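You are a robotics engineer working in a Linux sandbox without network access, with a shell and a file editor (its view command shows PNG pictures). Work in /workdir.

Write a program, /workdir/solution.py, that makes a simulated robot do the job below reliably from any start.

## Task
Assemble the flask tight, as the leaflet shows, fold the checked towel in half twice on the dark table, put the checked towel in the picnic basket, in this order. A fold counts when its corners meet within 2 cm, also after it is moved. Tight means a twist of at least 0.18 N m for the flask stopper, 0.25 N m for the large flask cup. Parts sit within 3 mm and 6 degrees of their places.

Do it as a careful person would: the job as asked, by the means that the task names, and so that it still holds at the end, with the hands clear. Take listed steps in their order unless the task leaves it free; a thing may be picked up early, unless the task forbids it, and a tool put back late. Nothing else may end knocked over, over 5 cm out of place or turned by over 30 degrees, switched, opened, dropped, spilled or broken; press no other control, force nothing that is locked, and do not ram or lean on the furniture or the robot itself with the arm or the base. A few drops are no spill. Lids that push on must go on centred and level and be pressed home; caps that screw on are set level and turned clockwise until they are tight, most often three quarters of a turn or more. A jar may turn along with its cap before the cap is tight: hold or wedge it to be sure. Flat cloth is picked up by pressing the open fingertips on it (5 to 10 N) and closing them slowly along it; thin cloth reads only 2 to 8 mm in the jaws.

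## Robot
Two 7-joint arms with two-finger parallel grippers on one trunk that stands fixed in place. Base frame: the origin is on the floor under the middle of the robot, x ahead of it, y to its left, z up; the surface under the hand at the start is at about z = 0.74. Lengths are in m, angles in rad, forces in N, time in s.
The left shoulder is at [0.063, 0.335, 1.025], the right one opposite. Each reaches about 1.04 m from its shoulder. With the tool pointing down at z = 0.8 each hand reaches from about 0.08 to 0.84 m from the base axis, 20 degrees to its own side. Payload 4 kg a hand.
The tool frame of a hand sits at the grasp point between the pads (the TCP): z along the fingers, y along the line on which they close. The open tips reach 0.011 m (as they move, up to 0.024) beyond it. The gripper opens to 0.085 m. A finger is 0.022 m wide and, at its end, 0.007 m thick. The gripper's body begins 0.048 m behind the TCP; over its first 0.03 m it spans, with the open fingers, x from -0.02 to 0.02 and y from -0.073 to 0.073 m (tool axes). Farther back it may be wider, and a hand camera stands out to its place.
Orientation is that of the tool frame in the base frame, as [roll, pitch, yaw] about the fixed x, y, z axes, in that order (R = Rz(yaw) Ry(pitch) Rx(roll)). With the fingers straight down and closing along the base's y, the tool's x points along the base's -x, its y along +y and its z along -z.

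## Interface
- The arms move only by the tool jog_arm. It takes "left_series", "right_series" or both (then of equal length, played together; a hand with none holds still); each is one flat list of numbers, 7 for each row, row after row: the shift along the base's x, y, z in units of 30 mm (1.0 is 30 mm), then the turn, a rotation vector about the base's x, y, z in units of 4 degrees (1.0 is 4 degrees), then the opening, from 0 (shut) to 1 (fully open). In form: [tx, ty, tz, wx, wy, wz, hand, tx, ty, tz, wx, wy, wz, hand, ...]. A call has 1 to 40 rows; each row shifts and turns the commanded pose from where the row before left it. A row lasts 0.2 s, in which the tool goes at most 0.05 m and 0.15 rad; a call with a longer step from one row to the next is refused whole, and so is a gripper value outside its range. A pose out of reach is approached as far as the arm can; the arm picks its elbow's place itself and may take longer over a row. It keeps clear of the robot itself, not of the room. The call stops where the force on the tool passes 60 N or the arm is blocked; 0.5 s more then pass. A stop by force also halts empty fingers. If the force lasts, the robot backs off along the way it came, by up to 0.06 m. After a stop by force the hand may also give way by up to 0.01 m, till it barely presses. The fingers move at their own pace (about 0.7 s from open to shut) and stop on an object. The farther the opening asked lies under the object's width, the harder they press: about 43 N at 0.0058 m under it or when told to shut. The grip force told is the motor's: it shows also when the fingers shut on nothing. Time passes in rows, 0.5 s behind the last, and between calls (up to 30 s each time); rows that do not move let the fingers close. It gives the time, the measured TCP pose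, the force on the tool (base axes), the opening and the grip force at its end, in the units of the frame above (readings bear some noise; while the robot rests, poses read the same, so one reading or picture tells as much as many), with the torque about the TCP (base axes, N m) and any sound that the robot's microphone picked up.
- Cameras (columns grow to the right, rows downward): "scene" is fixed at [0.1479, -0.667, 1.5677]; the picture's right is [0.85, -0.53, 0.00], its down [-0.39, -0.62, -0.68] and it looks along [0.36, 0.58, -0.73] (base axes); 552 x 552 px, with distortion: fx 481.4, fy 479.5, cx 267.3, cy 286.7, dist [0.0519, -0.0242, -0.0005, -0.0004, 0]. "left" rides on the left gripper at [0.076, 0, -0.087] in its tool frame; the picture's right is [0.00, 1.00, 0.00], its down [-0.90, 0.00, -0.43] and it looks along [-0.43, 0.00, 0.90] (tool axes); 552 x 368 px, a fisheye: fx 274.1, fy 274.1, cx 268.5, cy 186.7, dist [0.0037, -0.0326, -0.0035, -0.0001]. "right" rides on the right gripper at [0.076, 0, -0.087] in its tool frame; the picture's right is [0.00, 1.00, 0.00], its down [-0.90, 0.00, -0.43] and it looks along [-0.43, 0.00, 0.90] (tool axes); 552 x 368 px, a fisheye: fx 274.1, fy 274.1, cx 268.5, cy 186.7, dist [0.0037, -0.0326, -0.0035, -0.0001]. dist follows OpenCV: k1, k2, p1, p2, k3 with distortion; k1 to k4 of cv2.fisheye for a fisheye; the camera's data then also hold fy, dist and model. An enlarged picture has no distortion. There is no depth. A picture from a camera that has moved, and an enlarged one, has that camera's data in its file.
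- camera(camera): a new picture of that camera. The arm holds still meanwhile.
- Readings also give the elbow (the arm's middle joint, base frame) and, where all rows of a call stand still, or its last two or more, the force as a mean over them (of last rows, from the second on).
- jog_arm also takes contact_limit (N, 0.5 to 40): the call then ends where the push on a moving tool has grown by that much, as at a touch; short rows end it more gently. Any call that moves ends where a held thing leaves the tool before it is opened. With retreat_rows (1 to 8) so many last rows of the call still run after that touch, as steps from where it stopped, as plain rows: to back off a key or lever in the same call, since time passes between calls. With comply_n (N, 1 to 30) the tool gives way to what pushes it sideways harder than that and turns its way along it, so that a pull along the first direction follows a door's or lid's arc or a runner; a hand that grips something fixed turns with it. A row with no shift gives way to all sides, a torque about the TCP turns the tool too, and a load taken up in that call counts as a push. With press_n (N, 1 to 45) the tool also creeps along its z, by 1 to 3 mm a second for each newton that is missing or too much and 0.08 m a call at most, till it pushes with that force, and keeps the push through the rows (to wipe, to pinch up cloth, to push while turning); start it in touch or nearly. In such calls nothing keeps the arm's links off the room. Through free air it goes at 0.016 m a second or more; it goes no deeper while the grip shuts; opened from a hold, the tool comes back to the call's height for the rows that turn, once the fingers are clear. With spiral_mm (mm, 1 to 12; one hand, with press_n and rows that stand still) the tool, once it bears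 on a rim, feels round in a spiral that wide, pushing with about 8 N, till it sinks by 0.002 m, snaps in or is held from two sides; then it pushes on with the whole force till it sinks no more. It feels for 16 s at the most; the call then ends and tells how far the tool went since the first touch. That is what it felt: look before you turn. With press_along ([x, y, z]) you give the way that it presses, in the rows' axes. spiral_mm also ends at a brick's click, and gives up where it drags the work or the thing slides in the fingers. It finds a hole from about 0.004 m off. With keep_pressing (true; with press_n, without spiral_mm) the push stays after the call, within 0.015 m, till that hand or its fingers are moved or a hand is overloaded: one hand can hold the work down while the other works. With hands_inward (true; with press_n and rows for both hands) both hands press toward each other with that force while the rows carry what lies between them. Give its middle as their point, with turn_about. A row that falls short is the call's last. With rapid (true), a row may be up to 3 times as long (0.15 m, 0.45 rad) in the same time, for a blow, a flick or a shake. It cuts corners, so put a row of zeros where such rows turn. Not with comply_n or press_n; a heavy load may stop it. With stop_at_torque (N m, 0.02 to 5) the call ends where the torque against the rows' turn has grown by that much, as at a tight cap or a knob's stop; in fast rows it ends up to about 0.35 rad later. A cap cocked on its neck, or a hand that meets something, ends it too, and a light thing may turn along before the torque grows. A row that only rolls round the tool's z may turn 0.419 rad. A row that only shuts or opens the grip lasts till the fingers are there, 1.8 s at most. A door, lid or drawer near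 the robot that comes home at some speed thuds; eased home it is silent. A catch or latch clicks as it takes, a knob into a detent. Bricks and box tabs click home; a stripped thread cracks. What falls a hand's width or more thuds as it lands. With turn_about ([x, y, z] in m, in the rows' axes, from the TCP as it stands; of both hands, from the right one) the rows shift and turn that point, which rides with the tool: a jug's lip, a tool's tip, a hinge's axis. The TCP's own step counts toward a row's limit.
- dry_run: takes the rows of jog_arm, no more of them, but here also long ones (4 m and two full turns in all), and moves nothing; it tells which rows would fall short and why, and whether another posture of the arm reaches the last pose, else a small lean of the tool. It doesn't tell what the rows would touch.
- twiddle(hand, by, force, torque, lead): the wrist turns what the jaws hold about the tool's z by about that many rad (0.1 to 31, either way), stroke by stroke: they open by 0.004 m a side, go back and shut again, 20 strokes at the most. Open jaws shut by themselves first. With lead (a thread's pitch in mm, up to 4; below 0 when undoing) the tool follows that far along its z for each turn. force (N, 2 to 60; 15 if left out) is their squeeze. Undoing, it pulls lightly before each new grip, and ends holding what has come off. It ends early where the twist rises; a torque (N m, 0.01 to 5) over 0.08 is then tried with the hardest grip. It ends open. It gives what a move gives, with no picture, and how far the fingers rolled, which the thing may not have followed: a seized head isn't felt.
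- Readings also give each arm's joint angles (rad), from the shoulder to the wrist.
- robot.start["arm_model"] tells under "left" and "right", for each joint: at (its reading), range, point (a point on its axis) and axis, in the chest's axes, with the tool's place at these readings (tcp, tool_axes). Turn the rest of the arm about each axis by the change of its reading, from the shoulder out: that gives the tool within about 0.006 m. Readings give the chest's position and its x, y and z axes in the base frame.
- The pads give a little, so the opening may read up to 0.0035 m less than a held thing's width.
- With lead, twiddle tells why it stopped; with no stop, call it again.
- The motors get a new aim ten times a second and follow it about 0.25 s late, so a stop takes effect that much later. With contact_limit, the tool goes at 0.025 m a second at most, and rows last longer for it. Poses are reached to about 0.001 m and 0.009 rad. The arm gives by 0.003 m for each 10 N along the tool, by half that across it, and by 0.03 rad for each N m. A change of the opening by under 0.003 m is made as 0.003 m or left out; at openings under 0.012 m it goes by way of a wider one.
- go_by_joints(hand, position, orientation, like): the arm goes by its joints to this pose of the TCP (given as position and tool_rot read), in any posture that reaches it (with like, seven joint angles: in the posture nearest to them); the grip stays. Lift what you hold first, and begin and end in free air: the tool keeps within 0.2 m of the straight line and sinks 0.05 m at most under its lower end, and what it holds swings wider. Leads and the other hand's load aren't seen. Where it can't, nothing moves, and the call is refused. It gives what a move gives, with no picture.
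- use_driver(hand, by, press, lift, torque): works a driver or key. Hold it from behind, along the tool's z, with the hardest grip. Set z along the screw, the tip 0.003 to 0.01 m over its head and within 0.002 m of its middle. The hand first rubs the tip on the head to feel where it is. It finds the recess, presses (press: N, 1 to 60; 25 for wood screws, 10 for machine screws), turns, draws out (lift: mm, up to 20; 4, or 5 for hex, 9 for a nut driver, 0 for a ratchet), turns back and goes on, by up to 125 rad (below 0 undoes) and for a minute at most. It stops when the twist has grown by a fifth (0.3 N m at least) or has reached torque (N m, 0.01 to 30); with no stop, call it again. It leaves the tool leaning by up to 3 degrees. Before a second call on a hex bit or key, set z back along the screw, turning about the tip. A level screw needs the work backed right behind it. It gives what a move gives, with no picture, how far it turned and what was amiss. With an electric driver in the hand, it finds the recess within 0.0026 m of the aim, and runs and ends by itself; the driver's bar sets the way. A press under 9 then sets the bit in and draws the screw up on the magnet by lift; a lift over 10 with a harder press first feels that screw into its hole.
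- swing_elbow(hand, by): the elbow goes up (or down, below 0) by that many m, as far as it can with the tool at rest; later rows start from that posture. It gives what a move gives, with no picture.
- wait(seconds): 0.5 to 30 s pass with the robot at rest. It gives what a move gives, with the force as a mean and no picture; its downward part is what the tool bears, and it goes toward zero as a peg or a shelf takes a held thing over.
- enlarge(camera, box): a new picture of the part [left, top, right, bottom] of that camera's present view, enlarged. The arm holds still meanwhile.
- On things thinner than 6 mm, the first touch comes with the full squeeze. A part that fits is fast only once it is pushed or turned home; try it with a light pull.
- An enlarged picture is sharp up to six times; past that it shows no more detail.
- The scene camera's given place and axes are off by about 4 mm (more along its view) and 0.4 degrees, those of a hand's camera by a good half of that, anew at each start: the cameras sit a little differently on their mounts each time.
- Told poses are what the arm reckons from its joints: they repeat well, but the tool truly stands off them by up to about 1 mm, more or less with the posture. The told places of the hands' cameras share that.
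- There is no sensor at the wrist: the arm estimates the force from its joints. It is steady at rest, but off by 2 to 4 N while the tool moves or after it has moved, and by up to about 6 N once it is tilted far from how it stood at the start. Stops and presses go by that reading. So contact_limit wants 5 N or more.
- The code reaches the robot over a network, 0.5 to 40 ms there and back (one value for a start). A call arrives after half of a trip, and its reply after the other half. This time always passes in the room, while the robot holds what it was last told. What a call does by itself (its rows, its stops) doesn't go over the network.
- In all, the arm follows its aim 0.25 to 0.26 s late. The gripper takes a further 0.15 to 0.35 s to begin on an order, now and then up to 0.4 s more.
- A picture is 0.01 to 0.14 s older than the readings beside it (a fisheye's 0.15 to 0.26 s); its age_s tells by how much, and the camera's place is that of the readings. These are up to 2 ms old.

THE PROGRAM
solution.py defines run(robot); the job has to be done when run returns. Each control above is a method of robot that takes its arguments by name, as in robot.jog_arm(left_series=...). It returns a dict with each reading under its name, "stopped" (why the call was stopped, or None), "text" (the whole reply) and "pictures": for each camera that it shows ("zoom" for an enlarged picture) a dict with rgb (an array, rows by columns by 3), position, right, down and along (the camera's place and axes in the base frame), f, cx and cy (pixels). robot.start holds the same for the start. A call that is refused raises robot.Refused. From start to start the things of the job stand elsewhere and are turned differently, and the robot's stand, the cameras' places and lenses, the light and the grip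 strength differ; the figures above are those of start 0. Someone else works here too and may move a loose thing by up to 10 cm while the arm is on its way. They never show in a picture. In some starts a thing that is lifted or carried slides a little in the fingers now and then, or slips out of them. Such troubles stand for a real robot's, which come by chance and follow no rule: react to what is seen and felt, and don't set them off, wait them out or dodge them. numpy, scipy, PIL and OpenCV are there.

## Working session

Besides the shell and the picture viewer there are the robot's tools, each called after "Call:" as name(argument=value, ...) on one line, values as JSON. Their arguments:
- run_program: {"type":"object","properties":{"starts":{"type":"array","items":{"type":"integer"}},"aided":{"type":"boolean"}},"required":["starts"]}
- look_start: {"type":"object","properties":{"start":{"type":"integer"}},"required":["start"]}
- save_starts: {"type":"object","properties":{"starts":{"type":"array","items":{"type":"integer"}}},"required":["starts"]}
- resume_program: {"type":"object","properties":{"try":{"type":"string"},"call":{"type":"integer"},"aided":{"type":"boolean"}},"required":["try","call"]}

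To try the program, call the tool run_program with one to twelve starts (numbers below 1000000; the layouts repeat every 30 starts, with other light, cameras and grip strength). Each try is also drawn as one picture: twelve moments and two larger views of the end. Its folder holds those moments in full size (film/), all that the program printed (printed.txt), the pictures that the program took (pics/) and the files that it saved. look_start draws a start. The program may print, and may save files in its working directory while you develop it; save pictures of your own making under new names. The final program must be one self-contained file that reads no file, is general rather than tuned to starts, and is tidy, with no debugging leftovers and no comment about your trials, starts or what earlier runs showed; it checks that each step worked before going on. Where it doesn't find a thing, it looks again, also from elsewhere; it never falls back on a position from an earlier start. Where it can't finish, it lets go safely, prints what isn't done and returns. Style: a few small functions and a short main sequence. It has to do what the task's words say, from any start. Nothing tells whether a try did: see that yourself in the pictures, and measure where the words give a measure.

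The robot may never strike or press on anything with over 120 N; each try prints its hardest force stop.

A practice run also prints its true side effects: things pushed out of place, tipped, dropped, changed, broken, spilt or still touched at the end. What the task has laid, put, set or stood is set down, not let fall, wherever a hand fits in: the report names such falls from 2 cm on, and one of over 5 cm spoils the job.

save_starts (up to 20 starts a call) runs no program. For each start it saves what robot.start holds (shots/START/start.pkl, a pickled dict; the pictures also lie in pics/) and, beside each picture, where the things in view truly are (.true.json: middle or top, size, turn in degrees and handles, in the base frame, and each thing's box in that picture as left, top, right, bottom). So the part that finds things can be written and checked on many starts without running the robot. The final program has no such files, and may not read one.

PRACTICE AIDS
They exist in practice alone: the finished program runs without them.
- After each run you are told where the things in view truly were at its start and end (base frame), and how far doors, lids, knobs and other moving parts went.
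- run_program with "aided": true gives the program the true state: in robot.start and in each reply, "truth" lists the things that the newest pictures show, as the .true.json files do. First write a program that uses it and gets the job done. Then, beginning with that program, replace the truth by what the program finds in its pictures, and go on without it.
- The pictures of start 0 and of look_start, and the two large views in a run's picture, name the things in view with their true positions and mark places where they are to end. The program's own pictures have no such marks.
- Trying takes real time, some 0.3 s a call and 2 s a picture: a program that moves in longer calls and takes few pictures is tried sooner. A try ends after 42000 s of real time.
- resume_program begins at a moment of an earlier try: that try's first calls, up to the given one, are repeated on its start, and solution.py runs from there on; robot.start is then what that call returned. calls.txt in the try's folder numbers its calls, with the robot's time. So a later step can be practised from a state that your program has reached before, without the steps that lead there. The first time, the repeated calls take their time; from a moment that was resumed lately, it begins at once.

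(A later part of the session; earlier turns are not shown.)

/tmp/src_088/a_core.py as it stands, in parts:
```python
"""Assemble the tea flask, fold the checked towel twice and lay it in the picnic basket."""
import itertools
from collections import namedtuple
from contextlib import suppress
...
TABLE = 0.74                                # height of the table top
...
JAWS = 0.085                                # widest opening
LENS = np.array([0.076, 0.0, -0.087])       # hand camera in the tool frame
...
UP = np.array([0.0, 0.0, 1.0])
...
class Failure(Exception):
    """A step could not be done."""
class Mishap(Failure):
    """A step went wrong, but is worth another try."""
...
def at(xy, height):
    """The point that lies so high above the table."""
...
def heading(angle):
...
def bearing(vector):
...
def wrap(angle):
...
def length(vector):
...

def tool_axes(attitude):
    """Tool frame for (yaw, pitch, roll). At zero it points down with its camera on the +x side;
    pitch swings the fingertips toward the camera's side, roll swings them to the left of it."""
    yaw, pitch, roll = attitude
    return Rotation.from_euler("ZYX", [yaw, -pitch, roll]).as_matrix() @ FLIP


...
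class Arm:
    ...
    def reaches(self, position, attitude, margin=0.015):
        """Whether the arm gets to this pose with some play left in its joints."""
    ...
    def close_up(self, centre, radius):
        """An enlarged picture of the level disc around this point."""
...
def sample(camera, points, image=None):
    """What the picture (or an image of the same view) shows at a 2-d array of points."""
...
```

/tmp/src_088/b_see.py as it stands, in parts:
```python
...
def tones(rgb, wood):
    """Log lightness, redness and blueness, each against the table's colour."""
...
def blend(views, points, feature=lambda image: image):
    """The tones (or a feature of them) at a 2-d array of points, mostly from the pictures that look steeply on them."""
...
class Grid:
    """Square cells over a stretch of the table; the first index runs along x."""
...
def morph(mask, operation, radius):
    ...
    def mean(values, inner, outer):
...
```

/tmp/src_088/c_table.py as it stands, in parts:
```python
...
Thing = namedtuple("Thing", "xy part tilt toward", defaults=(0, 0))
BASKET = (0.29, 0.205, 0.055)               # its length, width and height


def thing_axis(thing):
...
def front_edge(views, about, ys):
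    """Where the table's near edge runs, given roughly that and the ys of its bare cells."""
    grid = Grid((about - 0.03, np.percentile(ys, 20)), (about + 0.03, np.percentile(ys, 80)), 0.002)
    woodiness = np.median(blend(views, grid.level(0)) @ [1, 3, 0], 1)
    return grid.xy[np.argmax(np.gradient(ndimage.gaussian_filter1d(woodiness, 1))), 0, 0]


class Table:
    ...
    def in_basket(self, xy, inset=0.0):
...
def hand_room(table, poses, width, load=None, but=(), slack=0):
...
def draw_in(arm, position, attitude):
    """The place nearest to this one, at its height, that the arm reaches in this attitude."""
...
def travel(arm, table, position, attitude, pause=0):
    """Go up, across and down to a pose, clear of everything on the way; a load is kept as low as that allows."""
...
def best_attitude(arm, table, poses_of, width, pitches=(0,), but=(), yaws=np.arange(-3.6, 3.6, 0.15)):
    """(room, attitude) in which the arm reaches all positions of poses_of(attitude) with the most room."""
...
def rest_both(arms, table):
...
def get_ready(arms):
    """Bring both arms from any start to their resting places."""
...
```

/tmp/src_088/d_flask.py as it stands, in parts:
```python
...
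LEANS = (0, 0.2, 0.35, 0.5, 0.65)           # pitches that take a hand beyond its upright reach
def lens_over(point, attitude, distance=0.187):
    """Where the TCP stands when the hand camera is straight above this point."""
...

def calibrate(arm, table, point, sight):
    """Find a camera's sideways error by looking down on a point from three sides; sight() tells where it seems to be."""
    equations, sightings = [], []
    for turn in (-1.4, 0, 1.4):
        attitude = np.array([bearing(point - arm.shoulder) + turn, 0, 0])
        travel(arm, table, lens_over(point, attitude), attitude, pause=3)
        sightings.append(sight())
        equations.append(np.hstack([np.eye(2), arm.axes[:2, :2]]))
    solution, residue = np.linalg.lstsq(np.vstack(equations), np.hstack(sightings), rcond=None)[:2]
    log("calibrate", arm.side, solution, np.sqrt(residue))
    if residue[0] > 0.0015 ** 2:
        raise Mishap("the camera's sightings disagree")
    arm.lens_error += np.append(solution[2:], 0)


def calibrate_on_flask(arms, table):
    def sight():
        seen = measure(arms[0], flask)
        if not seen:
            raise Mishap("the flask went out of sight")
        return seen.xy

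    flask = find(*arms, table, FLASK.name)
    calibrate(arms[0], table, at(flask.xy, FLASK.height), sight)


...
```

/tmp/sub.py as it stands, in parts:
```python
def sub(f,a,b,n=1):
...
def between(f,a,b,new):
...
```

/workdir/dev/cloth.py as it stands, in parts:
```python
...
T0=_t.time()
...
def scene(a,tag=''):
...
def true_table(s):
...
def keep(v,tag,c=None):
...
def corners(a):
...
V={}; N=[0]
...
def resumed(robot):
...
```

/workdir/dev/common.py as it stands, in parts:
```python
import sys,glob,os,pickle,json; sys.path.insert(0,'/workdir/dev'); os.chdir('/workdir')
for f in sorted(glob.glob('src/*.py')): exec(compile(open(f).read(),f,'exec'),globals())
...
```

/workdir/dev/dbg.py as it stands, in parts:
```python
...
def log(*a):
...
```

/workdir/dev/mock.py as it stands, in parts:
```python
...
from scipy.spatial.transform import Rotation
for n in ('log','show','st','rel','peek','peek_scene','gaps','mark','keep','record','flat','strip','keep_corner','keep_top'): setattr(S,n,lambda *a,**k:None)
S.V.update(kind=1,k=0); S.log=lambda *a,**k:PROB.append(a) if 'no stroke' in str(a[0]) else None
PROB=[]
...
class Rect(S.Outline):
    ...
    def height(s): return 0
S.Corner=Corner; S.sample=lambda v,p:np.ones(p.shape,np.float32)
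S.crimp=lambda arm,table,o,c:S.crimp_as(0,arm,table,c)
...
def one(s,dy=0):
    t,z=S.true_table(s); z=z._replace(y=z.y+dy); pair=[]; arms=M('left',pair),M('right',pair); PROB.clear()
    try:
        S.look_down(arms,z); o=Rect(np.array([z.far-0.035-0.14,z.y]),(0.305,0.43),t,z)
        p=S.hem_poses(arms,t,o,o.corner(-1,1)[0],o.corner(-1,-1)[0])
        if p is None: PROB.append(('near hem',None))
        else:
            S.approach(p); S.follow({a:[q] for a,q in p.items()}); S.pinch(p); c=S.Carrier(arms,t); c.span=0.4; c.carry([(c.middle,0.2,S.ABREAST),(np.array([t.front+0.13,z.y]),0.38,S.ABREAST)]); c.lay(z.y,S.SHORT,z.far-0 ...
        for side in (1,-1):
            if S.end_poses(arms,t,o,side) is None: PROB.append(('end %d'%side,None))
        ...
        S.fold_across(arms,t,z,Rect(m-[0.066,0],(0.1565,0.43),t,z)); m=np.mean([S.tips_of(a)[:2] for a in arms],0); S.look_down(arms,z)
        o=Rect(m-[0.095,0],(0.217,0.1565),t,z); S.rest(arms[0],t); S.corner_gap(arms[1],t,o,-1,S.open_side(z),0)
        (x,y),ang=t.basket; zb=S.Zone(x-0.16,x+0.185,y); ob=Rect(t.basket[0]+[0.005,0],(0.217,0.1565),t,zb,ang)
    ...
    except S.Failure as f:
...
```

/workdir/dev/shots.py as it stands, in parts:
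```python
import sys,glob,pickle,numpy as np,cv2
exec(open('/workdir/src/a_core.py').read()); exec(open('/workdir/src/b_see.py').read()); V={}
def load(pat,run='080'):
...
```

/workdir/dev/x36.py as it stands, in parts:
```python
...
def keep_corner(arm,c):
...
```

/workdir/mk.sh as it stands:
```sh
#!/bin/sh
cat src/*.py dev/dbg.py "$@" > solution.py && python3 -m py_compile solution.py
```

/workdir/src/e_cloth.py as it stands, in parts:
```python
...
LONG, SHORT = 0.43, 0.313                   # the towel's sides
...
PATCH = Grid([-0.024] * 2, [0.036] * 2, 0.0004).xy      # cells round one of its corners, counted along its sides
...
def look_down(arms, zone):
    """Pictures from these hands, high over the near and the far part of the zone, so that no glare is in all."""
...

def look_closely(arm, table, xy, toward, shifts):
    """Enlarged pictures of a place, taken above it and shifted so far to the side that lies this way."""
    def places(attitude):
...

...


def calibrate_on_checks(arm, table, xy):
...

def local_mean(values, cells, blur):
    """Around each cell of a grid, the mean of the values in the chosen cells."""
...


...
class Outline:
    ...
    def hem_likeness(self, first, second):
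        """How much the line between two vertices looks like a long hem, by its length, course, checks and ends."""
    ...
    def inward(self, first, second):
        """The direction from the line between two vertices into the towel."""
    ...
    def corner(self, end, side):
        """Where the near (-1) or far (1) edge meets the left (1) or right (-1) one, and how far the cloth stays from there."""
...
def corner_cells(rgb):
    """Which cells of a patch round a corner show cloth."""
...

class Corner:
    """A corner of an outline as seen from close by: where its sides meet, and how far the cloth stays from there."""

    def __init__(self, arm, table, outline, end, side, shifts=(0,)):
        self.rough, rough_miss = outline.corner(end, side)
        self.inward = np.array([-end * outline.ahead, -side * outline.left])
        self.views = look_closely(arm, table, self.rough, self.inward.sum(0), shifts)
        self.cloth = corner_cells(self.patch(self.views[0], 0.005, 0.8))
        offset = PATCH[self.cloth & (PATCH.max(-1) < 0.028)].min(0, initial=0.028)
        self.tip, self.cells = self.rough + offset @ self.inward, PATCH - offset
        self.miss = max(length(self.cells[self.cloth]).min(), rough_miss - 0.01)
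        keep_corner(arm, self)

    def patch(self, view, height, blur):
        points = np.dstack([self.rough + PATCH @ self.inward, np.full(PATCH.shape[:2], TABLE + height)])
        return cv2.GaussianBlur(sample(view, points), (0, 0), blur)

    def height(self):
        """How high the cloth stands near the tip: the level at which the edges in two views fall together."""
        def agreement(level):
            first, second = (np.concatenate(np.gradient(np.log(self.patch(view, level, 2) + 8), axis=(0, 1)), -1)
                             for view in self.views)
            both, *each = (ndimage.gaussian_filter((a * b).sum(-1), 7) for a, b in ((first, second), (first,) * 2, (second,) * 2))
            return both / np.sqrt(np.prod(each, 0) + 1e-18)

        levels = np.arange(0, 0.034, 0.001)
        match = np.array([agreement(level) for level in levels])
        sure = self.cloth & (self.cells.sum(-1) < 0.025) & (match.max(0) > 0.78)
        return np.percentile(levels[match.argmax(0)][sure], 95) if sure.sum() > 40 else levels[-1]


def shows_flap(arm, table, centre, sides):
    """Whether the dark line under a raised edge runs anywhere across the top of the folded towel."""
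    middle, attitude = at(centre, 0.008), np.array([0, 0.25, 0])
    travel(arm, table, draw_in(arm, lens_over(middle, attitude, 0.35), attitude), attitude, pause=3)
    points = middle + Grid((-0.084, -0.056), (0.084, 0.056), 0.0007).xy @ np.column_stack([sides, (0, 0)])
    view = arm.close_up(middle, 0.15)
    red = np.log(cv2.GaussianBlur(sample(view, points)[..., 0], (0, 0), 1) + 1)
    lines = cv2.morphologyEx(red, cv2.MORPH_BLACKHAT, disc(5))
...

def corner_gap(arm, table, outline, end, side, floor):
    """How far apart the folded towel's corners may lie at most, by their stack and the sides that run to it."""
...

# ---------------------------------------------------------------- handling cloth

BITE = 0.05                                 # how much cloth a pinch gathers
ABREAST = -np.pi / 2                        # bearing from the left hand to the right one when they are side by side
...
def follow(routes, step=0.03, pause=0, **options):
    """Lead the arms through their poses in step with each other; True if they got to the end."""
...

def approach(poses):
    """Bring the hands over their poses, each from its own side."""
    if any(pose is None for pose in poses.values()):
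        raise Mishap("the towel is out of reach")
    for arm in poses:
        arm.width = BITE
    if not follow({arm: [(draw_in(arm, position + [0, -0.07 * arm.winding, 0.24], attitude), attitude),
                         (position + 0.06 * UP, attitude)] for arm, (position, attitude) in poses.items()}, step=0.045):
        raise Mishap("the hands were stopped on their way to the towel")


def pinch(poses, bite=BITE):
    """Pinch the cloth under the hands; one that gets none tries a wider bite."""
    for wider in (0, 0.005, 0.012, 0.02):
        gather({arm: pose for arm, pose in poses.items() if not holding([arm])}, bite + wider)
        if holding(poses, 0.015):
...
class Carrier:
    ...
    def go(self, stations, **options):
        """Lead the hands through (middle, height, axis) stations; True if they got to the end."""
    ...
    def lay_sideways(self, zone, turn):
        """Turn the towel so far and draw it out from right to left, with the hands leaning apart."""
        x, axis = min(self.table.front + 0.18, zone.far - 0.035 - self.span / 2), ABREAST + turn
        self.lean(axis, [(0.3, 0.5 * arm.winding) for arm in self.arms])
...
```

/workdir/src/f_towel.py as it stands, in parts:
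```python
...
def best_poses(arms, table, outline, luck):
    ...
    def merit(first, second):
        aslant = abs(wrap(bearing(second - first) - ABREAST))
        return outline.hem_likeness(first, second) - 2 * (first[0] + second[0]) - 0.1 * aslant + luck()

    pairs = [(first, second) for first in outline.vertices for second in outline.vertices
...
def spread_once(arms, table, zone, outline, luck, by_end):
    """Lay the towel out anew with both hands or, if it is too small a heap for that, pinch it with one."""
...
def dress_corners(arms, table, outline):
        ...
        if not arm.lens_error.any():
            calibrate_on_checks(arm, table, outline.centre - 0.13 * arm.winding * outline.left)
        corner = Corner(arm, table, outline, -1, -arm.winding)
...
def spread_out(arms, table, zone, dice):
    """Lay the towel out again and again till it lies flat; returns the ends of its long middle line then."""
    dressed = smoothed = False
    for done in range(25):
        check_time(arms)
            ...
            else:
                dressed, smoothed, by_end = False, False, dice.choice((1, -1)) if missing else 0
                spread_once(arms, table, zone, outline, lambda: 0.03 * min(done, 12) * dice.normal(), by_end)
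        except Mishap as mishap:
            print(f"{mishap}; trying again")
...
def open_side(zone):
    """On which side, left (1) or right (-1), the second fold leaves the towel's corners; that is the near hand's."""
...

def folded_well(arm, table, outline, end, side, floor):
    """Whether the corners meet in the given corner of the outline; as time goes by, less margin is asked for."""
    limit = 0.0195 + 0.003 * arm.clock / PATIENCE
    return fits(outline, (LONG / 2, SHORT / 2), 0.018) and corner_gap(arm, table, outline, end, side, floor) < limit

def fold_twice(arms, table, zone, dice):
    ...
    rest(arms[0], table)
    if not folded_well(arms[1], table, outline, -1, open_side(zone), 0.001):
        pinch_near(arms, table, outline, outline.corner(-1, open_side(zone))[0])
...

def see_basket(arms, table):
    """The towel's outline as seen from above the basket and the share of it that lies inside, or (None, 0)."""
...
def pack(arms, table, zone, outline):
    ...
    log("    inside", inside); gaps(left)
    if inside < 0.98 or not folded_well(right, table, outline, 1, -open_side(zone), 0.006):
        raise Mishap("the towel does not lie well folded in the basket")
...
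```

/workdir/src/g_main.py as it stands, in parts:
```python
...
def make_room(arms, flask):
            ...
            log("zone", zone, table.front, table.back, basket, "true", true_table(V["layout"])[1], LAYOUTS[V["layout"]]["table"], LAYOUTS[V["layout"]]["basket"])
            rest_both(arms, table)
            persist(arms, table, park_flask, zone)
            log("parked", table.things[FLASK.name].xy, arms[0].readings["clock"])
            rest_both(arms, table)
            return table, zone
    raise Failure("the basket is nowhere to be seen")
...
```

```bash
cd /workdir; cat > /tmp/e2.py <<'EOF'
import sys; sys.path.insert(0,'/workdir/dev')
from sub import sub, between
F='src/f_towel.py'; E='src/e_cloth.py'; G='src/g_main.py'; C='src/c_table.py'; D='src/d_flask.py'
sub('src/a_core.py','import itertools\n','')
sub(C,'''    woodiness = np.median(blend(views, grid.level(0)) @ [1, 3, 0], 1)
    return grid.xy[np.argmax(np.gradient(ndimage.gaussian_filter1d(woodiness, 1))), 0, 0]''','''    redness = np.median(blend(views, grid.level(0))[..., 1], 1)
    return grid.xy[np.argmax(np.gradient(ndimage.gaussian_filter1d(redness, 1))), 0, 0]''')
sub(C,'''BASKET = (0.29, 0.205, 0.055)               # its length, width and height
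''','''BASKET = (0.29, 0.205, 0.055)               # its length, width and height
BASKET_FLOOR = 0.005                        # how thick its floor is
''')
between(D,'def calibrate(arm','def calibrate_on_flask','''def calibrate(arm, table, point, sight, glances=()):
    """Find a camera's sideways error by looking down on a point from three sides, and its error in height
    by glancing at the point from these poses; sight() tells where the point seems to be."""
    attitudes = [np.array([bearing(point - arm.shoulder) + turn, 0, 0]) for turn in (-1.4, 0, 1.4)]
    equations, sightings = [], []
    for position, attitude in [(lens_over(point, attitude), attitude) for attitude in attitudes] + list(glances):
        travel(arm, table, position, attitude, pause=3)
        axes = tool_axes(attitude)
        sightings.extend(sight())
        equations.extend(np.hstack([np.eye(2), axes[:2] - np.outer(slant(position + axes @ LENS - point), axes[2])]))
    solution = np.linalg.lstsq(equations, sightings, rcond=1e-6)[0]
    log("calibrate", arm.side, 1000 * solution[2:], np.round(1000 * (equations @ solution - sightings), 1))
    if length(equations @ solution - sightings) > 0.0015 + 0.001 * len(glances):
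        raise Mishap("the camera's sightings disagree")
    arm.lens_error += solution[2:]


''')
sub('src/a_core.py','''def tool_axes(attitude):''','''def slant(ray):
    """How far a ray runs along x and y for each unit that it rises."""
    return ray[:2] / ray[2]


def tool_axes(attitude):''')
between(E,'def look_closely','def local_mean','''def look_closely(arm, table, xy):
    """An enlarged picture of a place, taken from straight above it."""
    point = at(xy, 0.004)
    room, attitude = best_attitude(arm, table, lambda pose: [lens_over(point, pose)], arm.width, LEANS)
    if room <= 0:
        raise Mishap("the towel is out of the camera's reach")
    travel(arm, table, lens_over(point, attitude), attitude, pause=3)
    return arm.close_up(point, 0.04)


def glance_poses(arm, table, point, side):
    """Two poses at about this bearing from a point, in which the camera looks back on it at different slants."""
    usual = bearing(point[:2] + 0.2 * heading(side) - arm.shoulder[:2])
    for yaw in side + np.array([0, 0.2, -0.2, 0.4, -0.4, 0.6, -0.6]):
        attitude, back = np.array([usual + wrap(yaw - usual), -0.3, 0]), np.append(heading(yaw), 0)
        poses = [(lens_over(point + distance * back, attitude, 0.165), attitude) for distance in (0.15, 0.3)]
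        if all(arm.reaches(*pose) for pose in poses) and hand_room(table, poses, JAWS) > 0:
            log("    glance turn", yaw - side)
            return poses
    raise Mishap("there is no room to glance into the basket")


def calibrate_on_texture(arm, table, point, glances=()):
    def sight():
        level = np.log(sample(arm.close_up(point, 0.055), grid.level(point[2] - TABLE)) + 8)
        views.append(cv2.GaussianBlur(level, (0, 0), 2) - cv2.GaussianBlur(level, (0, 0), 15))
        match = cv2.matchTemplate(views[-1], views[0][75:-75, 75:-75], cv2.TM_CCOEFF_NORMED)
        keep_level(level, match)
        return grid.places(np.array(cv2.minMaxLoc(match)[3]))[0]

    grid, views = Grid(point[:2] - 0.045, point[:2] + 0.045, 0.0003), []
    calibrate(arm, table, point, sight, glances)


''')
between(E,'class Corner:','def shows_flap','''class Corner:
    """A corner of an outline as seen from close by: where its sides meet, and how far the cloth stays from there."""

    def __init__(self, arm, table, outline, end, side):
        self.rough, rough_miss = outline.corner(end, side)
        self.inward = np.array([-end * outline.ahead, -side * outline.left])
        view = look_closely(arm, table, self.rough)
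        cloth = corner_cells(self.patch(view, 0.005))
        offset = PATCH[cloth & (PATCH.max(-1) < 0.028)].min(0, initial=0.028)
        self.tip = self.rough + offset @ self.inward
        self.miss = max(length(PATCH[cloth] - offset).min(), rough_miss - 0.01)
        keep_corner(arm, self, [view])

    def patch(self, view, height):
        points = np.dstack([self.rough + PATCH @ self.inward, np.full(PATCH.shape[:2], TABLE + height)])
        return cv2.GaussianBlur(sample(view, points), (0, 0), 0.8)

    def outermost(self, view):
        """The point at mid height behind which this view shows the cloth reach farthest out over the wicker."""
        rgb = self.patch(view, 0.019)
        pink = tones(rgb, np.median(rgb[PATCH.min(-1) > 0.02], 0))[..., 1:].sum(-1)
        cells = PATCH[morph(cv2.GaussianBlur(pink, (0, 0), 1) > -0.15, cv2.MORPH_OPEN, 2)]
        return at(self.rough + cells[cells.sum(1).argmin()] @ self.inward, 0.019)

    def top(self, arm, table):
        """Where the tip of the top layer stands in the basket, by two glances across the towel."""
        point, sights = at(self.tip, 0.015), []
        for pose in glance_poses(arm, table, point, bearing(self.inward.sum(0))):
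            travel(arm, table, *pose, pause=3)
            view = arm.close_up(point, 0.05)
            tip = self.outermost(view)
            sights.append((tip, slant(view["position"] - tip)))
            self.views.append(view)
        (first, steep), (second, flat) = sights
        return first + np.append(steep, 1) * ((first - second)[:2] @ (flat - steep)) / length(flat - steep) ** 2


''')
between(E,'def corner_gap','# ---------------------------------------------------------------- handling cloth','''def corner_gap(arm, table, outline, end, side):
    """How far apart the folded towel's corners may lie at most, by their stack and the sides that run to it."""
    stack = Corner(arm, table, outline, end, side)
    top = stack.top(arm, table) - at(stack.tip, BASKET_FLOOR + 0.001) if table.in_basket(stack.tip) else 0 * UP
    keep_stack(arm, stack, top)
    tips = np.array([Corner(arm, table, outline, *which).tip for which in ((-end, side), (end, -side))])
    depth, width = ((tips - stack.tip) * stack.inward).sum(1)
    gap = max(np.hypot(1.6 * (depth - 0.211), abs(width - SHORT / 2) + 0.004), 2.2 * stack.miss)
    log("   GAP %.1f level %.1f L %.1f W %.1f miss %.1f height %.1f" % tuple(1000 * np.array([max(gap, length(top)), gap, depth, width, stack.miss, top[2]])))
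    return np.inf if shows_flap(arm, table, tips.mean(0), stack.inward) else max(gap, length(top))


''')
between(E,'def approach(poses)','def pinch(poses','''def approach(poses):
    """Bring the hands over their poses, each from its own side."""
    if any(pose is None for pose in poses.values()):
        raise Mishap("the towel is out of reach")
    for arm in poses:
        arm.width = BITE
    high = {arm: (draw_in(arm, position + [0, -0.07 * arm.winding, 0.24], attitude), attitude)
            for arm, (position, attitude) in poses.items()}
    low = {arm: (position + 0.06 * UP, attitude) for arm, (position, attitude) in poses.items()}
    if not follow({arm: [high[arm], low[arm]] for arm in poses}, step=0.045):
        if any(length(arm.position - low[arm][0]) > 0.01 for arm in poses):
            raise Mishap("the hands were stopped on their way to the towel")


''')
sub(F,'calibrate_on_checks(arm, table, outline.centre - 0.13 * arm.winding * outline.left)','calibrate_on_texture(arm, table, at(outline.centre - 0.13 * arm.winding * outline.left, 0.002))')
sub(F,'def folded_well(arm, table, outline, end, side, floor):','def folded_well(arm, table, outline, end, side):')
sub(F,'corner_gap(arm, table, outline, end, side, floor) < limit','corner_gap(arm, table, outline, end, side) < limit')
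sub(F,'open_side(zone), 0.001):','open_side(zone)):')
sub(F,'-open_side(zone), 0.006):','-open_side(zone)):')
sub(F,'''        aslant = abs(wrap(bearing(second - first) - ABREAST))
        return outline.hem_likeness(first, second) - 2 * (first[0] + second[0]) - 0.1 * aslant + luck()''','''        aslant = abs(wrap(bearing(second - first) - ABREAST))
        overhanging = (length(second - first) < 0.36) * sum(x < table.front + 0.015 for x, _ in (first, second))
        return outline.hem_likeness(first, second) - 2 * (first[0] + second[0]) - 0.1 * aslant - 1.5 * overhanging + luck()''')
sub(E,'min(self.table.front + 0.18, zone.far','min(self.table.front + 0.21, zone.far')
sub(F,'''def see_basket(arms, table):''','''def calibrate_on_basket(arms, table, zone):
    """Calibrate the right camera on the basket's floor, from where it will later look at the towel's corners."""
    centre, angle = table.basket
    side = angle + 0.75 * np.pi * open_side(zone)
    point = at(centre - 0.05 * heading(side), BASKET_FLOOR)
    calibrate_on_texture(arms[1], table, point, glance_poses(arms[1], table, point + 0.01 * UP, side))


def see_basket(arms, table):''')
sub(G,'''            rest_both(arms, table)
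            return table, zone''','''            rest_both(arms, table)
            with suppress(Mishap):
                calibrate_on_basket(arms, table, zone)
            rest_both(arms, table)
            return table, zone''')
EOF
python3 /tmp/e2.py; grep -n "MISHAP\|!!" runs/088_start171/log.txt | cut -c1-260 | sed -n 1,30p
```

```text
29:MISHAP the grip band slid in the fingers
47:MISHAP the shoulder ring slid in the fingers
72:MISHAP the flask stopper got out of reach
220:MISHAP the towel did not follow both hands
225:   !! 1386.4 ['stopped in row 12 (left hand): the held thing left the tool; the commanded pose is now the measured one']
241:   !! 1562.6 ['left hand out of reach, approached as far as the arm can: row 24 (row 24: joint 4, 6 at its end (1 is at the shoulder); short by 0']
242:MISHAP the hands were stopped on their way to the towel
246:   !! 1579.3 ['left hand out of reach, approached as far as the arm can: row 24 (row 24: joint 4, 6 at its end (1 is at the shoulder); short by 0']
247:MISHAP the hands were stopped on their way to the towel
251:   !! 1596.0 ['left hand out of reach, approached as far as the arm can: row 24 (row 24: joint 4, 6 at its end (1 is at the shoulder); short by 0']
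252:MISHAP the hands were stopped on their way to the towel
256:   !! 1612.9 ['left hand out of reach, approached as far as the arm can: row 24 (row 24: joint 4, 6 at its end (1 is at the shoulder); short by 0']
257:MISHAP the hands were stopped on their way to the towel
261:   !! 1632.0 ['right hand out of reach, approached as far as the arm can: row 27 (row 27: the arm would meet the other arm; short by 0.011 m and ']
262:MISHAP the hands were stopped on their way to the towel
267:   !! 1656.4 ['left hand out of reach, approached as far as the arm can: row 24 (row 24: joint 6 at its end (1 is at the shoulder); short by 0.00']
268:MISHAP the hands were stopped on their way to the towel
272:   !! 1675.4 ['right hand out of reach, approached as far as the arm can: row 27 (row 27: the arm would meet the other arm; short by 0.011 m and ']
273:MISHAP the hands were stopped on their way to the towel
277:   !! 1700.3 ['right hand out of reach, approached as far as the arm can: row 27 (row 27: the arm would meet the other arm; short by 0.011 m and ']
278:MISHAP the hands were stopped on their way to the towel
282:   !! 1725.0 ['left hand out of reach, approached as far as the arm can: row 27 (row 27: the arm would meet the other arm; short by 0.035 m and 0']
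283:MISHAP the hands were stopped on their way to the towel
288:   !! 1755.9 ['left hand out of reach, approached as far as the arm can: row 28 (row 28: the arm would meet the other arm; short by 0.012 m and 0']
289:MISHAP the hands were stopped on their way to the towel
293:   !! 1781.4 ['left hand out of reach, approached as far as the arm can: row 27 (row 27: the arm would meet the other arm; short by 0.027 m and 0']
294:MISHAP the hands were stopped on their way to the towel
298:   !! 1807.3 ['stopped in row 29 (left hand): the arm was blocked (arm near the other arm); the commanded pose is now the measured one'] [[0.19, -0.0188, 1.22], [0.4168, -0.3703, 0.8891], [1.229, 1.086, 0.164, 0.634, 0.084, 1.093, -1.122]] [[0.4168, -0.432
299:MISHAP the hands were stopped on their way to the towel
380:   !! 2439.9 ['stopped in row 3 (right hand): the held thing left the tool; the commanded pose is now the measured one']
```

```bash
cd /workdir; cat > /tmp/e3.py <<'EOF'
import sys; sys.path.insert(0,'/workdir/dev')
from sub import sub, between
F='src/f_towel.py'; E='src/e_cloth.py'
sub(F,'    dressed = smoothed = False\n','    dressed = smoothed = balked = False\n')
sub(F,'''                dressed, smoothed, by_end = False, False, dice.choice((1, -1)) if missing else 0
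                spread_once(arms, table, zone, outline, lambda: 0.03 * min(done, 12) * dice.normal(), by_end)
''','''                by_end = dice.choice((1, -1)) if missing and not balked else 0
                dressed, smoothed, balked = False, False, True
                spread_once(arms, table, zone, outline, lambda: 0.03 * min(done, 12) * dice.normal(), by_end)
                balked = False
''')
sub(E,'            self.views.append(view)\n','            keep_view(self, view)\n')
sub('dev/mock.py',"'keep_corner','keep_top')","'keep_corner','keep_top','keep_stack','keep_view')")
between('dev/mock.py','class Corner:','S.Corner=Corner','''class Corner:
    def __init__(s,arm,table,o,end,side):
        s.tip=o.corner(end,side)[0]; s.inward=np.array([-end*o.ahead,-side*o.left]); s.miss=0.0062
        try: S.look_closely(arm,table,s.tip)
        except S.Mishap: PROB.append(('no look',arm.side,end,side,s.tip.round(2)))
    def top(s,arm,table):
        for p in S.glance_poses(arm,table,S.at(s.tip,0.015),S.bearing(s.inward.sum(0))): S.travel(arm,table,*p)
        return S.at(s.tip,0.01)
_cal=S.calibrate; S.calibrate=lambda arm,t,p,sight,g=():_cal(arm,t,p,lambda:np.zeros(2),g)
''')
sub('dev/mock.py',"if 'no stroke' in str(a[0]) else None","if 'no stroke' in str(a[0]) or 'glance' in str(a[0]) and abs(a[1])>0.1 else None")
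sub('dev/mock.py',"S.open_side(z),0)","S.open_side(z))")
sub('dev/mock.py',"        S.look_down(arms,z); o=Rect(np.array([z.far","        S.calibrate_on_basket(arms,t,z); S.rest_both(arms,t); S.look_down(arms,z); o=Rect(np.array([z.far")
EOF
python3 /tmp/e3.py; cat > dev/x37.py <<'EOF'
CAP=7000
def check_time(arms):
    if _t.time()-T0>CAP: raise Failure('time')
def new_attempt(arms,k):
    V['k']=k; log('ATTEMPT',k,'kind',0,'t',arms[0].clock,'real',round(_t.time()-T0))
def keep_corner(arm,c,views):
    V['nc']=n=V.get('nc',0)+1; t=corners(arm); z=None; c.views=views
    if t is not None: d=length(t[:,:2]-c.tip); z=np.round(1000*(t[d<0.04,2]-TABLE)),np.round(1000*d[d<0.04])
    log('    corner',n,arm.side[0],'miss %.1f'%(1000*c.miss),'true z, off',z)
def keep_view(c,view): c.views.append(view)
def keep_stack(arm,c,top):
    t=corners(arm)
    if len(c.views)>1:
        point=at(c.tip,0.015); a,b=glance_poses(arm,V['table'],point,bearing(c.inward.sum(0)))
        for s in (0.5,-0.4): arm.go(a[0]+s*(b[0]-a[0]),a[1],pause=3); c.views.append(arm.close_up(point,0.05))
        if t is not None: log('    TOP est',np.round(1000*top,1),'true',np.round(1000*(t[t[:,2].argmax()]-at(c.tip,0.006)),1))
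    pickle.dump((c.views,c.rough,c.inward,t,V['k'],c.tip),open('stack%d.pkl'%V['nc'],'wb'))
LV=[]
def keep_level(level,match):
    log('    match %.2f'%match.max()); LV.append(np.uint8(np.clip(np.exp(level)*1.3,0,255))[...,::-1]); cv2.imwrite('levels.png',np.hstack(LV))
def keep_top(arm,view,centre,sides,lines):
    log('    flap %.3f'%np.percentile(lines,99.5)); pickle.dump((view,centre,sides,corners(arm)),open('top%d.pkl'%V['nc'],'wb')); keep(view,'top %d'%V['k'],corners(arm))
def flat(arms,line):
    c=scene(arms[0],'FLAT'); near=c[np.argsort(c[:,0])[:2],:2]; near=near[np.argsort(-near[:,1])]
    log('   F1 aim',[round(1000*(length(e-n)-SHORT/2),1) for e,n in zip(line,near)])
def strip(arms,o,hems):
    c=scene(arms[0],'STRIP'); log('   F2 aim off',round(1000*(c[:,:2].mean(0)-hems)@o.left,1))
_pack=pack
def pack(arms,table,*a):
    V['table']=table; _pack(arms,table,*a); log('SUCCESS',arms[0].clock,round(_t.time()-T0))
    if _t.time()-T0<CAP-1700: raise Mishap('done')
def safe(f):
    def g(*a,**k):
        try: return f(*a,**k)
        except Failure: raise
        except Exception:
            import traceback; log('DEVERR',traceback.format_exc()[-600:])
    return g
for _n in 'keep_corner keep_stack keep_level keep_top flat strip record mark peek gaps rel'.split(): globals()[_n]=safe(globals()[_n])
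EOF
cat > dev/r37.py <<'EOF'
def run(robot):
    arms,s,table,zone=resumed(robot); get_ready(arms)
    for k in range(2):
        try: calibrate_on_basket(arms,table,zone._replace(y=(zone.y,-0.06-zone.y)[k]))
        except Mishap as m: log('MISHAP',m)
    log(arms[1].clock)
EOF
./mk.sh dev/layouts.py dev/cloth.py dev/x37.py dev/r37.py; python3 dev/names.py solution.py | head; time python3 dev/mock.py 2>&1 | cut -c1-250
```

```text
undefined []
unused ['json', 'peek_scene', 'prelude'] []
1 front 0.27 far 0.62 y -0.03 ('fold_across:follow({arm: [on_ridge(arm, *station) for station in stations] for arm', {'left joint': [2.0, -0.6]})
21
     front 0.32 far 0.67 y -0.18
     ('    glance turn', np.float64(0.3999999999999999))
     ('calibrate_on_basket:>calibrate_on_texture:><lambda>:>calibrate:>travel:', {'right reach': np.float64(0.021), 'right span': np.float64(0.76)})
     ('calibrate_on_basket:>calibrate_on_texture:><lambda>:>calibrate:>travel:', {'right reach': np.float64(0.021), 'right span': np.float64(0.76)})
     ('fold_lengthwise:>release:', {'left joint': [2.0, 1.1]})
     ('fold_across:follow({arm: [on_ridge(arm, *station) for station in stations] for arm', {'gap': np.float64(0.087)})
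     ('fold_across:carrier.carry([(carrier.middle, LONG / 2 + 0.01, axis) for axis in (ca', {'gap': np.float64(0.085)})
     ('FAIL', 'there is no room to glance into the basket', ['pack', 'folded_well', 'corner_gap', 'top', 'glance_poses'])
22
     front 0.42 far 0.78 y 0.00
     ('fold_lengthwise:>release:', {'left reach': np.float64(0.001), 'left span': np.float64(0.74), 'right reach': np.float64(0.001), 'right span': np.float64(0.74)})
     ('look_down:', {'left joint': [2.0, 1.4], 'right joint': [2.0, 1.4]})
29
     front 0.22 far 0.57 y 0.00
     ('    no stroke',)
     ('    no stroke',)
real	1m37.654s
user	1m28.850s
sys	0m0.366s
```

```bash
cd /workdir; cat > /tmp/g1.py <<'EOF'
import sys,numpy as np
sys.path.insert(0,'/workdir'); import solution as S
S.log=lambda *a:None
for s in range(30):
    t,z=S.true_table(s); c,a=t.basket; o=S.open_side(z); tip=c+0.11*S.heading(a)-o*0.078*S.heading(a+np.pi/2)
    print(s,'basket',c.round(2),round(a,2),'zone y %.2f'%z.y,'tip',tip.round(2),'r %.2f'%S.length(tip-[0.06,-0.33]),end='\n' if s%2 else ' | ')
EOF
python3 /tmp/g1.py; grep -n "glance\|^zone\|GAP\|SUCCESS\|REDO" runs/088_start171/log.txt | cut -c1-300
```

```text
0 basket [ 0.55 -0.38] -0.12 zone y 0.00 tip [ 0.67 -0.32] r 0.61 | 1 basket [ 0.5  -0.69] 0.0 zone y -0.03 tip [ 0.61 -0.61] r 0.62
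2 basket [ 0.51 -0.43] -0.05 zone y 0.00 tip [ 0.63 -0.36] r 0.57 | 3 basket [ 0.47 -0.34] 0.07 zone y 0.04 tip [ 0.57 -0.26] r 0.52
4 basket [ 0.5  -0.41] 0.16 zone y 0.00 tip [ 0.6  -0.32] r 0.54 | 5 basket [ 0.58 -0.36] -0.09 zone y 0.03 tip [ 0.7  -0.29] r 0.64
6 basket [ 0.59 -0.45] -0.09 zone y 0.00 tip [ 0.7  -0.38] r 0.65 | 7 basket [ 0.55 -0.37] 0.07 zone y 0.02 tip [ 0.66 -0.28] r 0.60
8 basket [ 0.5  -0.31] 0.05 zone y 0.07 tip [ 0.61 -0.23] r 0.56 | 9 basket [ 0.56 -0.42] 0.0 zone y 0.00 tip [ 0.67 -0.34] r 0.61
10 basket [ 0.61 -0.24] 0.05 zone y 0.14 tip [ 0.71 -0.16] r 0.68 | 11 basket [ 0.55 -0.46] -0.09 zone y 0.00 tip [ 0.67 -0.39] r 0.61
12 basket [ 0.5  -0.38] 0.12 zone y 0.00 tip [ 0.59 -0.29] r 0.54 | 13 basket [ 0.66 -0.28] 0.1 zone y 0.10 tip [ 0.76 -0.19] r 0.71
14 basket [ 0.5  -0.37] 0.03 zone y 0.01 tip [ 0.61 -0.29] r 0.55 | 15 basket [ 0.57 -0.5 ] -0.02 zone y 0.00 tip [ 0.69 -0.42] r 0.63
16 basket [ 0.44 -0.48] -0.03 zone y 0.00 tip [ 0.55 -0.41] r 0.50 | 17 basket [ 0.44 -0.49] 0.07 zone y 0.00 tip [ 0.55 -0.4 ] r 0.49
18 basket [ 0.54 -0.53] 0.17 zone y 0.00 tip [ 0.64 -0.43] r 0.59 | 19 basket [ 0.54 -0.42] 0.07 zone y 0.00 tip [ 0.64 -0.33] r 0.58
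20 basket [ 0.5  -0.45] -0.03 zone y 0.00 tip [ 0.62 -0.37] r 0.56 | 21 basket [ 0.53 -0.86] 0.0 zone y -0.18 tip [ 0.64 -0.93] r 0.84
22 basket [ 0.59 -0.45] -0.09 zone y 0.00 tip [ 0.71 -0.38] r 0.65 | 23 basket [ 0.61 -0.45] 0.02 zone y 0.00 tip [ 0.72 -0.37] r 0.66
24 basket [ 0.51 -0.43] -0.05 zone y 0.00 tip [ 0.62 -0.36] r 0.56 | 25 basket [ 0.51 -0.5 ] -0.02 zone y 0.00 tip [ 0.62 -0.42] r 0.57
26 basket [ 0.44 -0.52] -0.03 zone y 0.00 tip [ 0.55 -0.45] r 0.51 | 27 basket [ 0.55 -0.41] -0.1 zone y 0.00 tip [ 0.66 -0.34] r 0.60
28 basket [ 0.54 -0.54] -0.17 zone y 0.00 tip [ 0.66 -0.49] r 0.62 | 29 basket [ 0.43 -0.6 ] 0.0 zone y 0.00 tip [ 0.54 -0.52] r 0.51
121:zone Zone(near=np.float64(0.3200000000000002), far=np.float64(0.6750000000000002), y=np.float64(-0.18500000000002598), ground=Ground(mix=(1, -0.5, -1.3), reach=20)) 0.32 0.835 [array([ 0.531, -0.85 ]), np.float64(-9.769962616701378e-15)] true Zone(near=0.31999999999999995, far=0.6749999999999999
174:   GAP 16.3 level 16.3 L 220.1 W 160.0 miss 4.3 height 6.0
196:   GAP 16.6 level 16.6 L 218.6 W 163.7 miss 6.1 height 6.0
198:SUCCESS 1138.3 2180
199:REDO done
341:   GAP 20.8 level 20.8 L 219.8 W 167.8 miss 9.4 height 7.0
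344:REDO the corners of the second fold don't meet
454:   GAP 16.2 level 12.1 L 217.9 W 157.5 miss 3.6 height 13.0
476:   GAP 18.0 level 14.1 L 216.9 W 163.0 miss 5.1 height 14.0
478:SUCCESS 3086.1 7301
```

```bash
cd /workdir; cat > /tmp/e4.py <<'EOF'
import sys; sys.path.insert(0,'/workdir/dev')
from sub import sub, between
F='src/f_towel.py'; E='src/e_cloth.py'
between(E,'def glance_poses','def calibrate_on_texture','''def glance_poses(arm, table, point, side):
    """Two poses at this bearing from a point, in which the camera looks back on it at different slants."""
    def places(attitude):
        return [lens_over(point + distance * np.append(heading(side), 0), attitude, 0.14) for distance in (0.125, 0.25)]

    yaws = [yaw for yaw in np.arange(-3.6, 3.6, 0.1) if np.cos(yaw - side) > 0.75]
    room, attitude = best_attitude(arm, table, places, JAWS, [-0.55], yaws=yaws)
    if room <= 0:
        raise Mishap("there is no room to glance into the basket")
    return [(place, attitude) for place in places(attitude)]


''')
sub(F,'''    centre, angle = table.basket
    side = angle + 0.75 * np.pi * open_side(zone)
    point = at(centre - 0.05 * heading(side), BASKET_FLOOR)
    calibrate_on_texture(arms[1], table, point, glance_poses(arms[1], table, point + 0.01 * UP, side))''','''    point, side = at(table.basket[0], BASKET_FLOOR), table.basket[1] + 0.75 * np.pi * open_side(zone)
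    calibrate_on_texture(arms[1], table, point, glance_poses(arms[1], table, point + 0.01 * UP, side))''')
EOF
python3 /tmp/e4.py; ./mk.sh dev/layouts.py dev/cloth.py dev/x37.py dev/r37.py; (python3 dev/mock.py $(seq 0 14) > /tmp/mk1.txt 2>&1 & python3 dev/mock.py $(seq 15 29) > /tmp/mk2.txt 2>&1; wait); cat /tmp/mk1.txt /tmp/mk2.txt | cut -c1-250
```

```text
1 front 0.27 far 0.62 y -0.03 ('fold_across:follow({arm: [on_ridge(arm, *station) for station in stations] for arm', {'left joint': [2.0, -0.6]})
21
     front 0.32 far 0.67 y -0.18
     ('fold_lengthwise:>release:', {'left joint': [2.0, 1.1]})
     ('fold_across:follow({arm: [on_ridge(arm, *station) for station in stations] for arm', {'gap': np.float64(0.087)})
     ('fold_across:carrier.carry([(carrier.middle, LONG / 2 + 0.01, axis) for axis in (ca', {'gap': np.float64(0.085)})
22
     front 0.42 far 0.78 y 0.00
     ('fold_lengthwise:>release:', {'left reach': np.float64(0.001), 'left span': np.float64(0.74), 'right reach': np.float64(0.001), 'right span': np.float64(0.74)})
     ('look_down:', {'left joint': [2.0, 1.4], 'right joint': [2.0, 1.4]})
29
     front 0.22 far 0.57 y 0.00
     ('    no stroke',)
     ('    no stroke',)
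```

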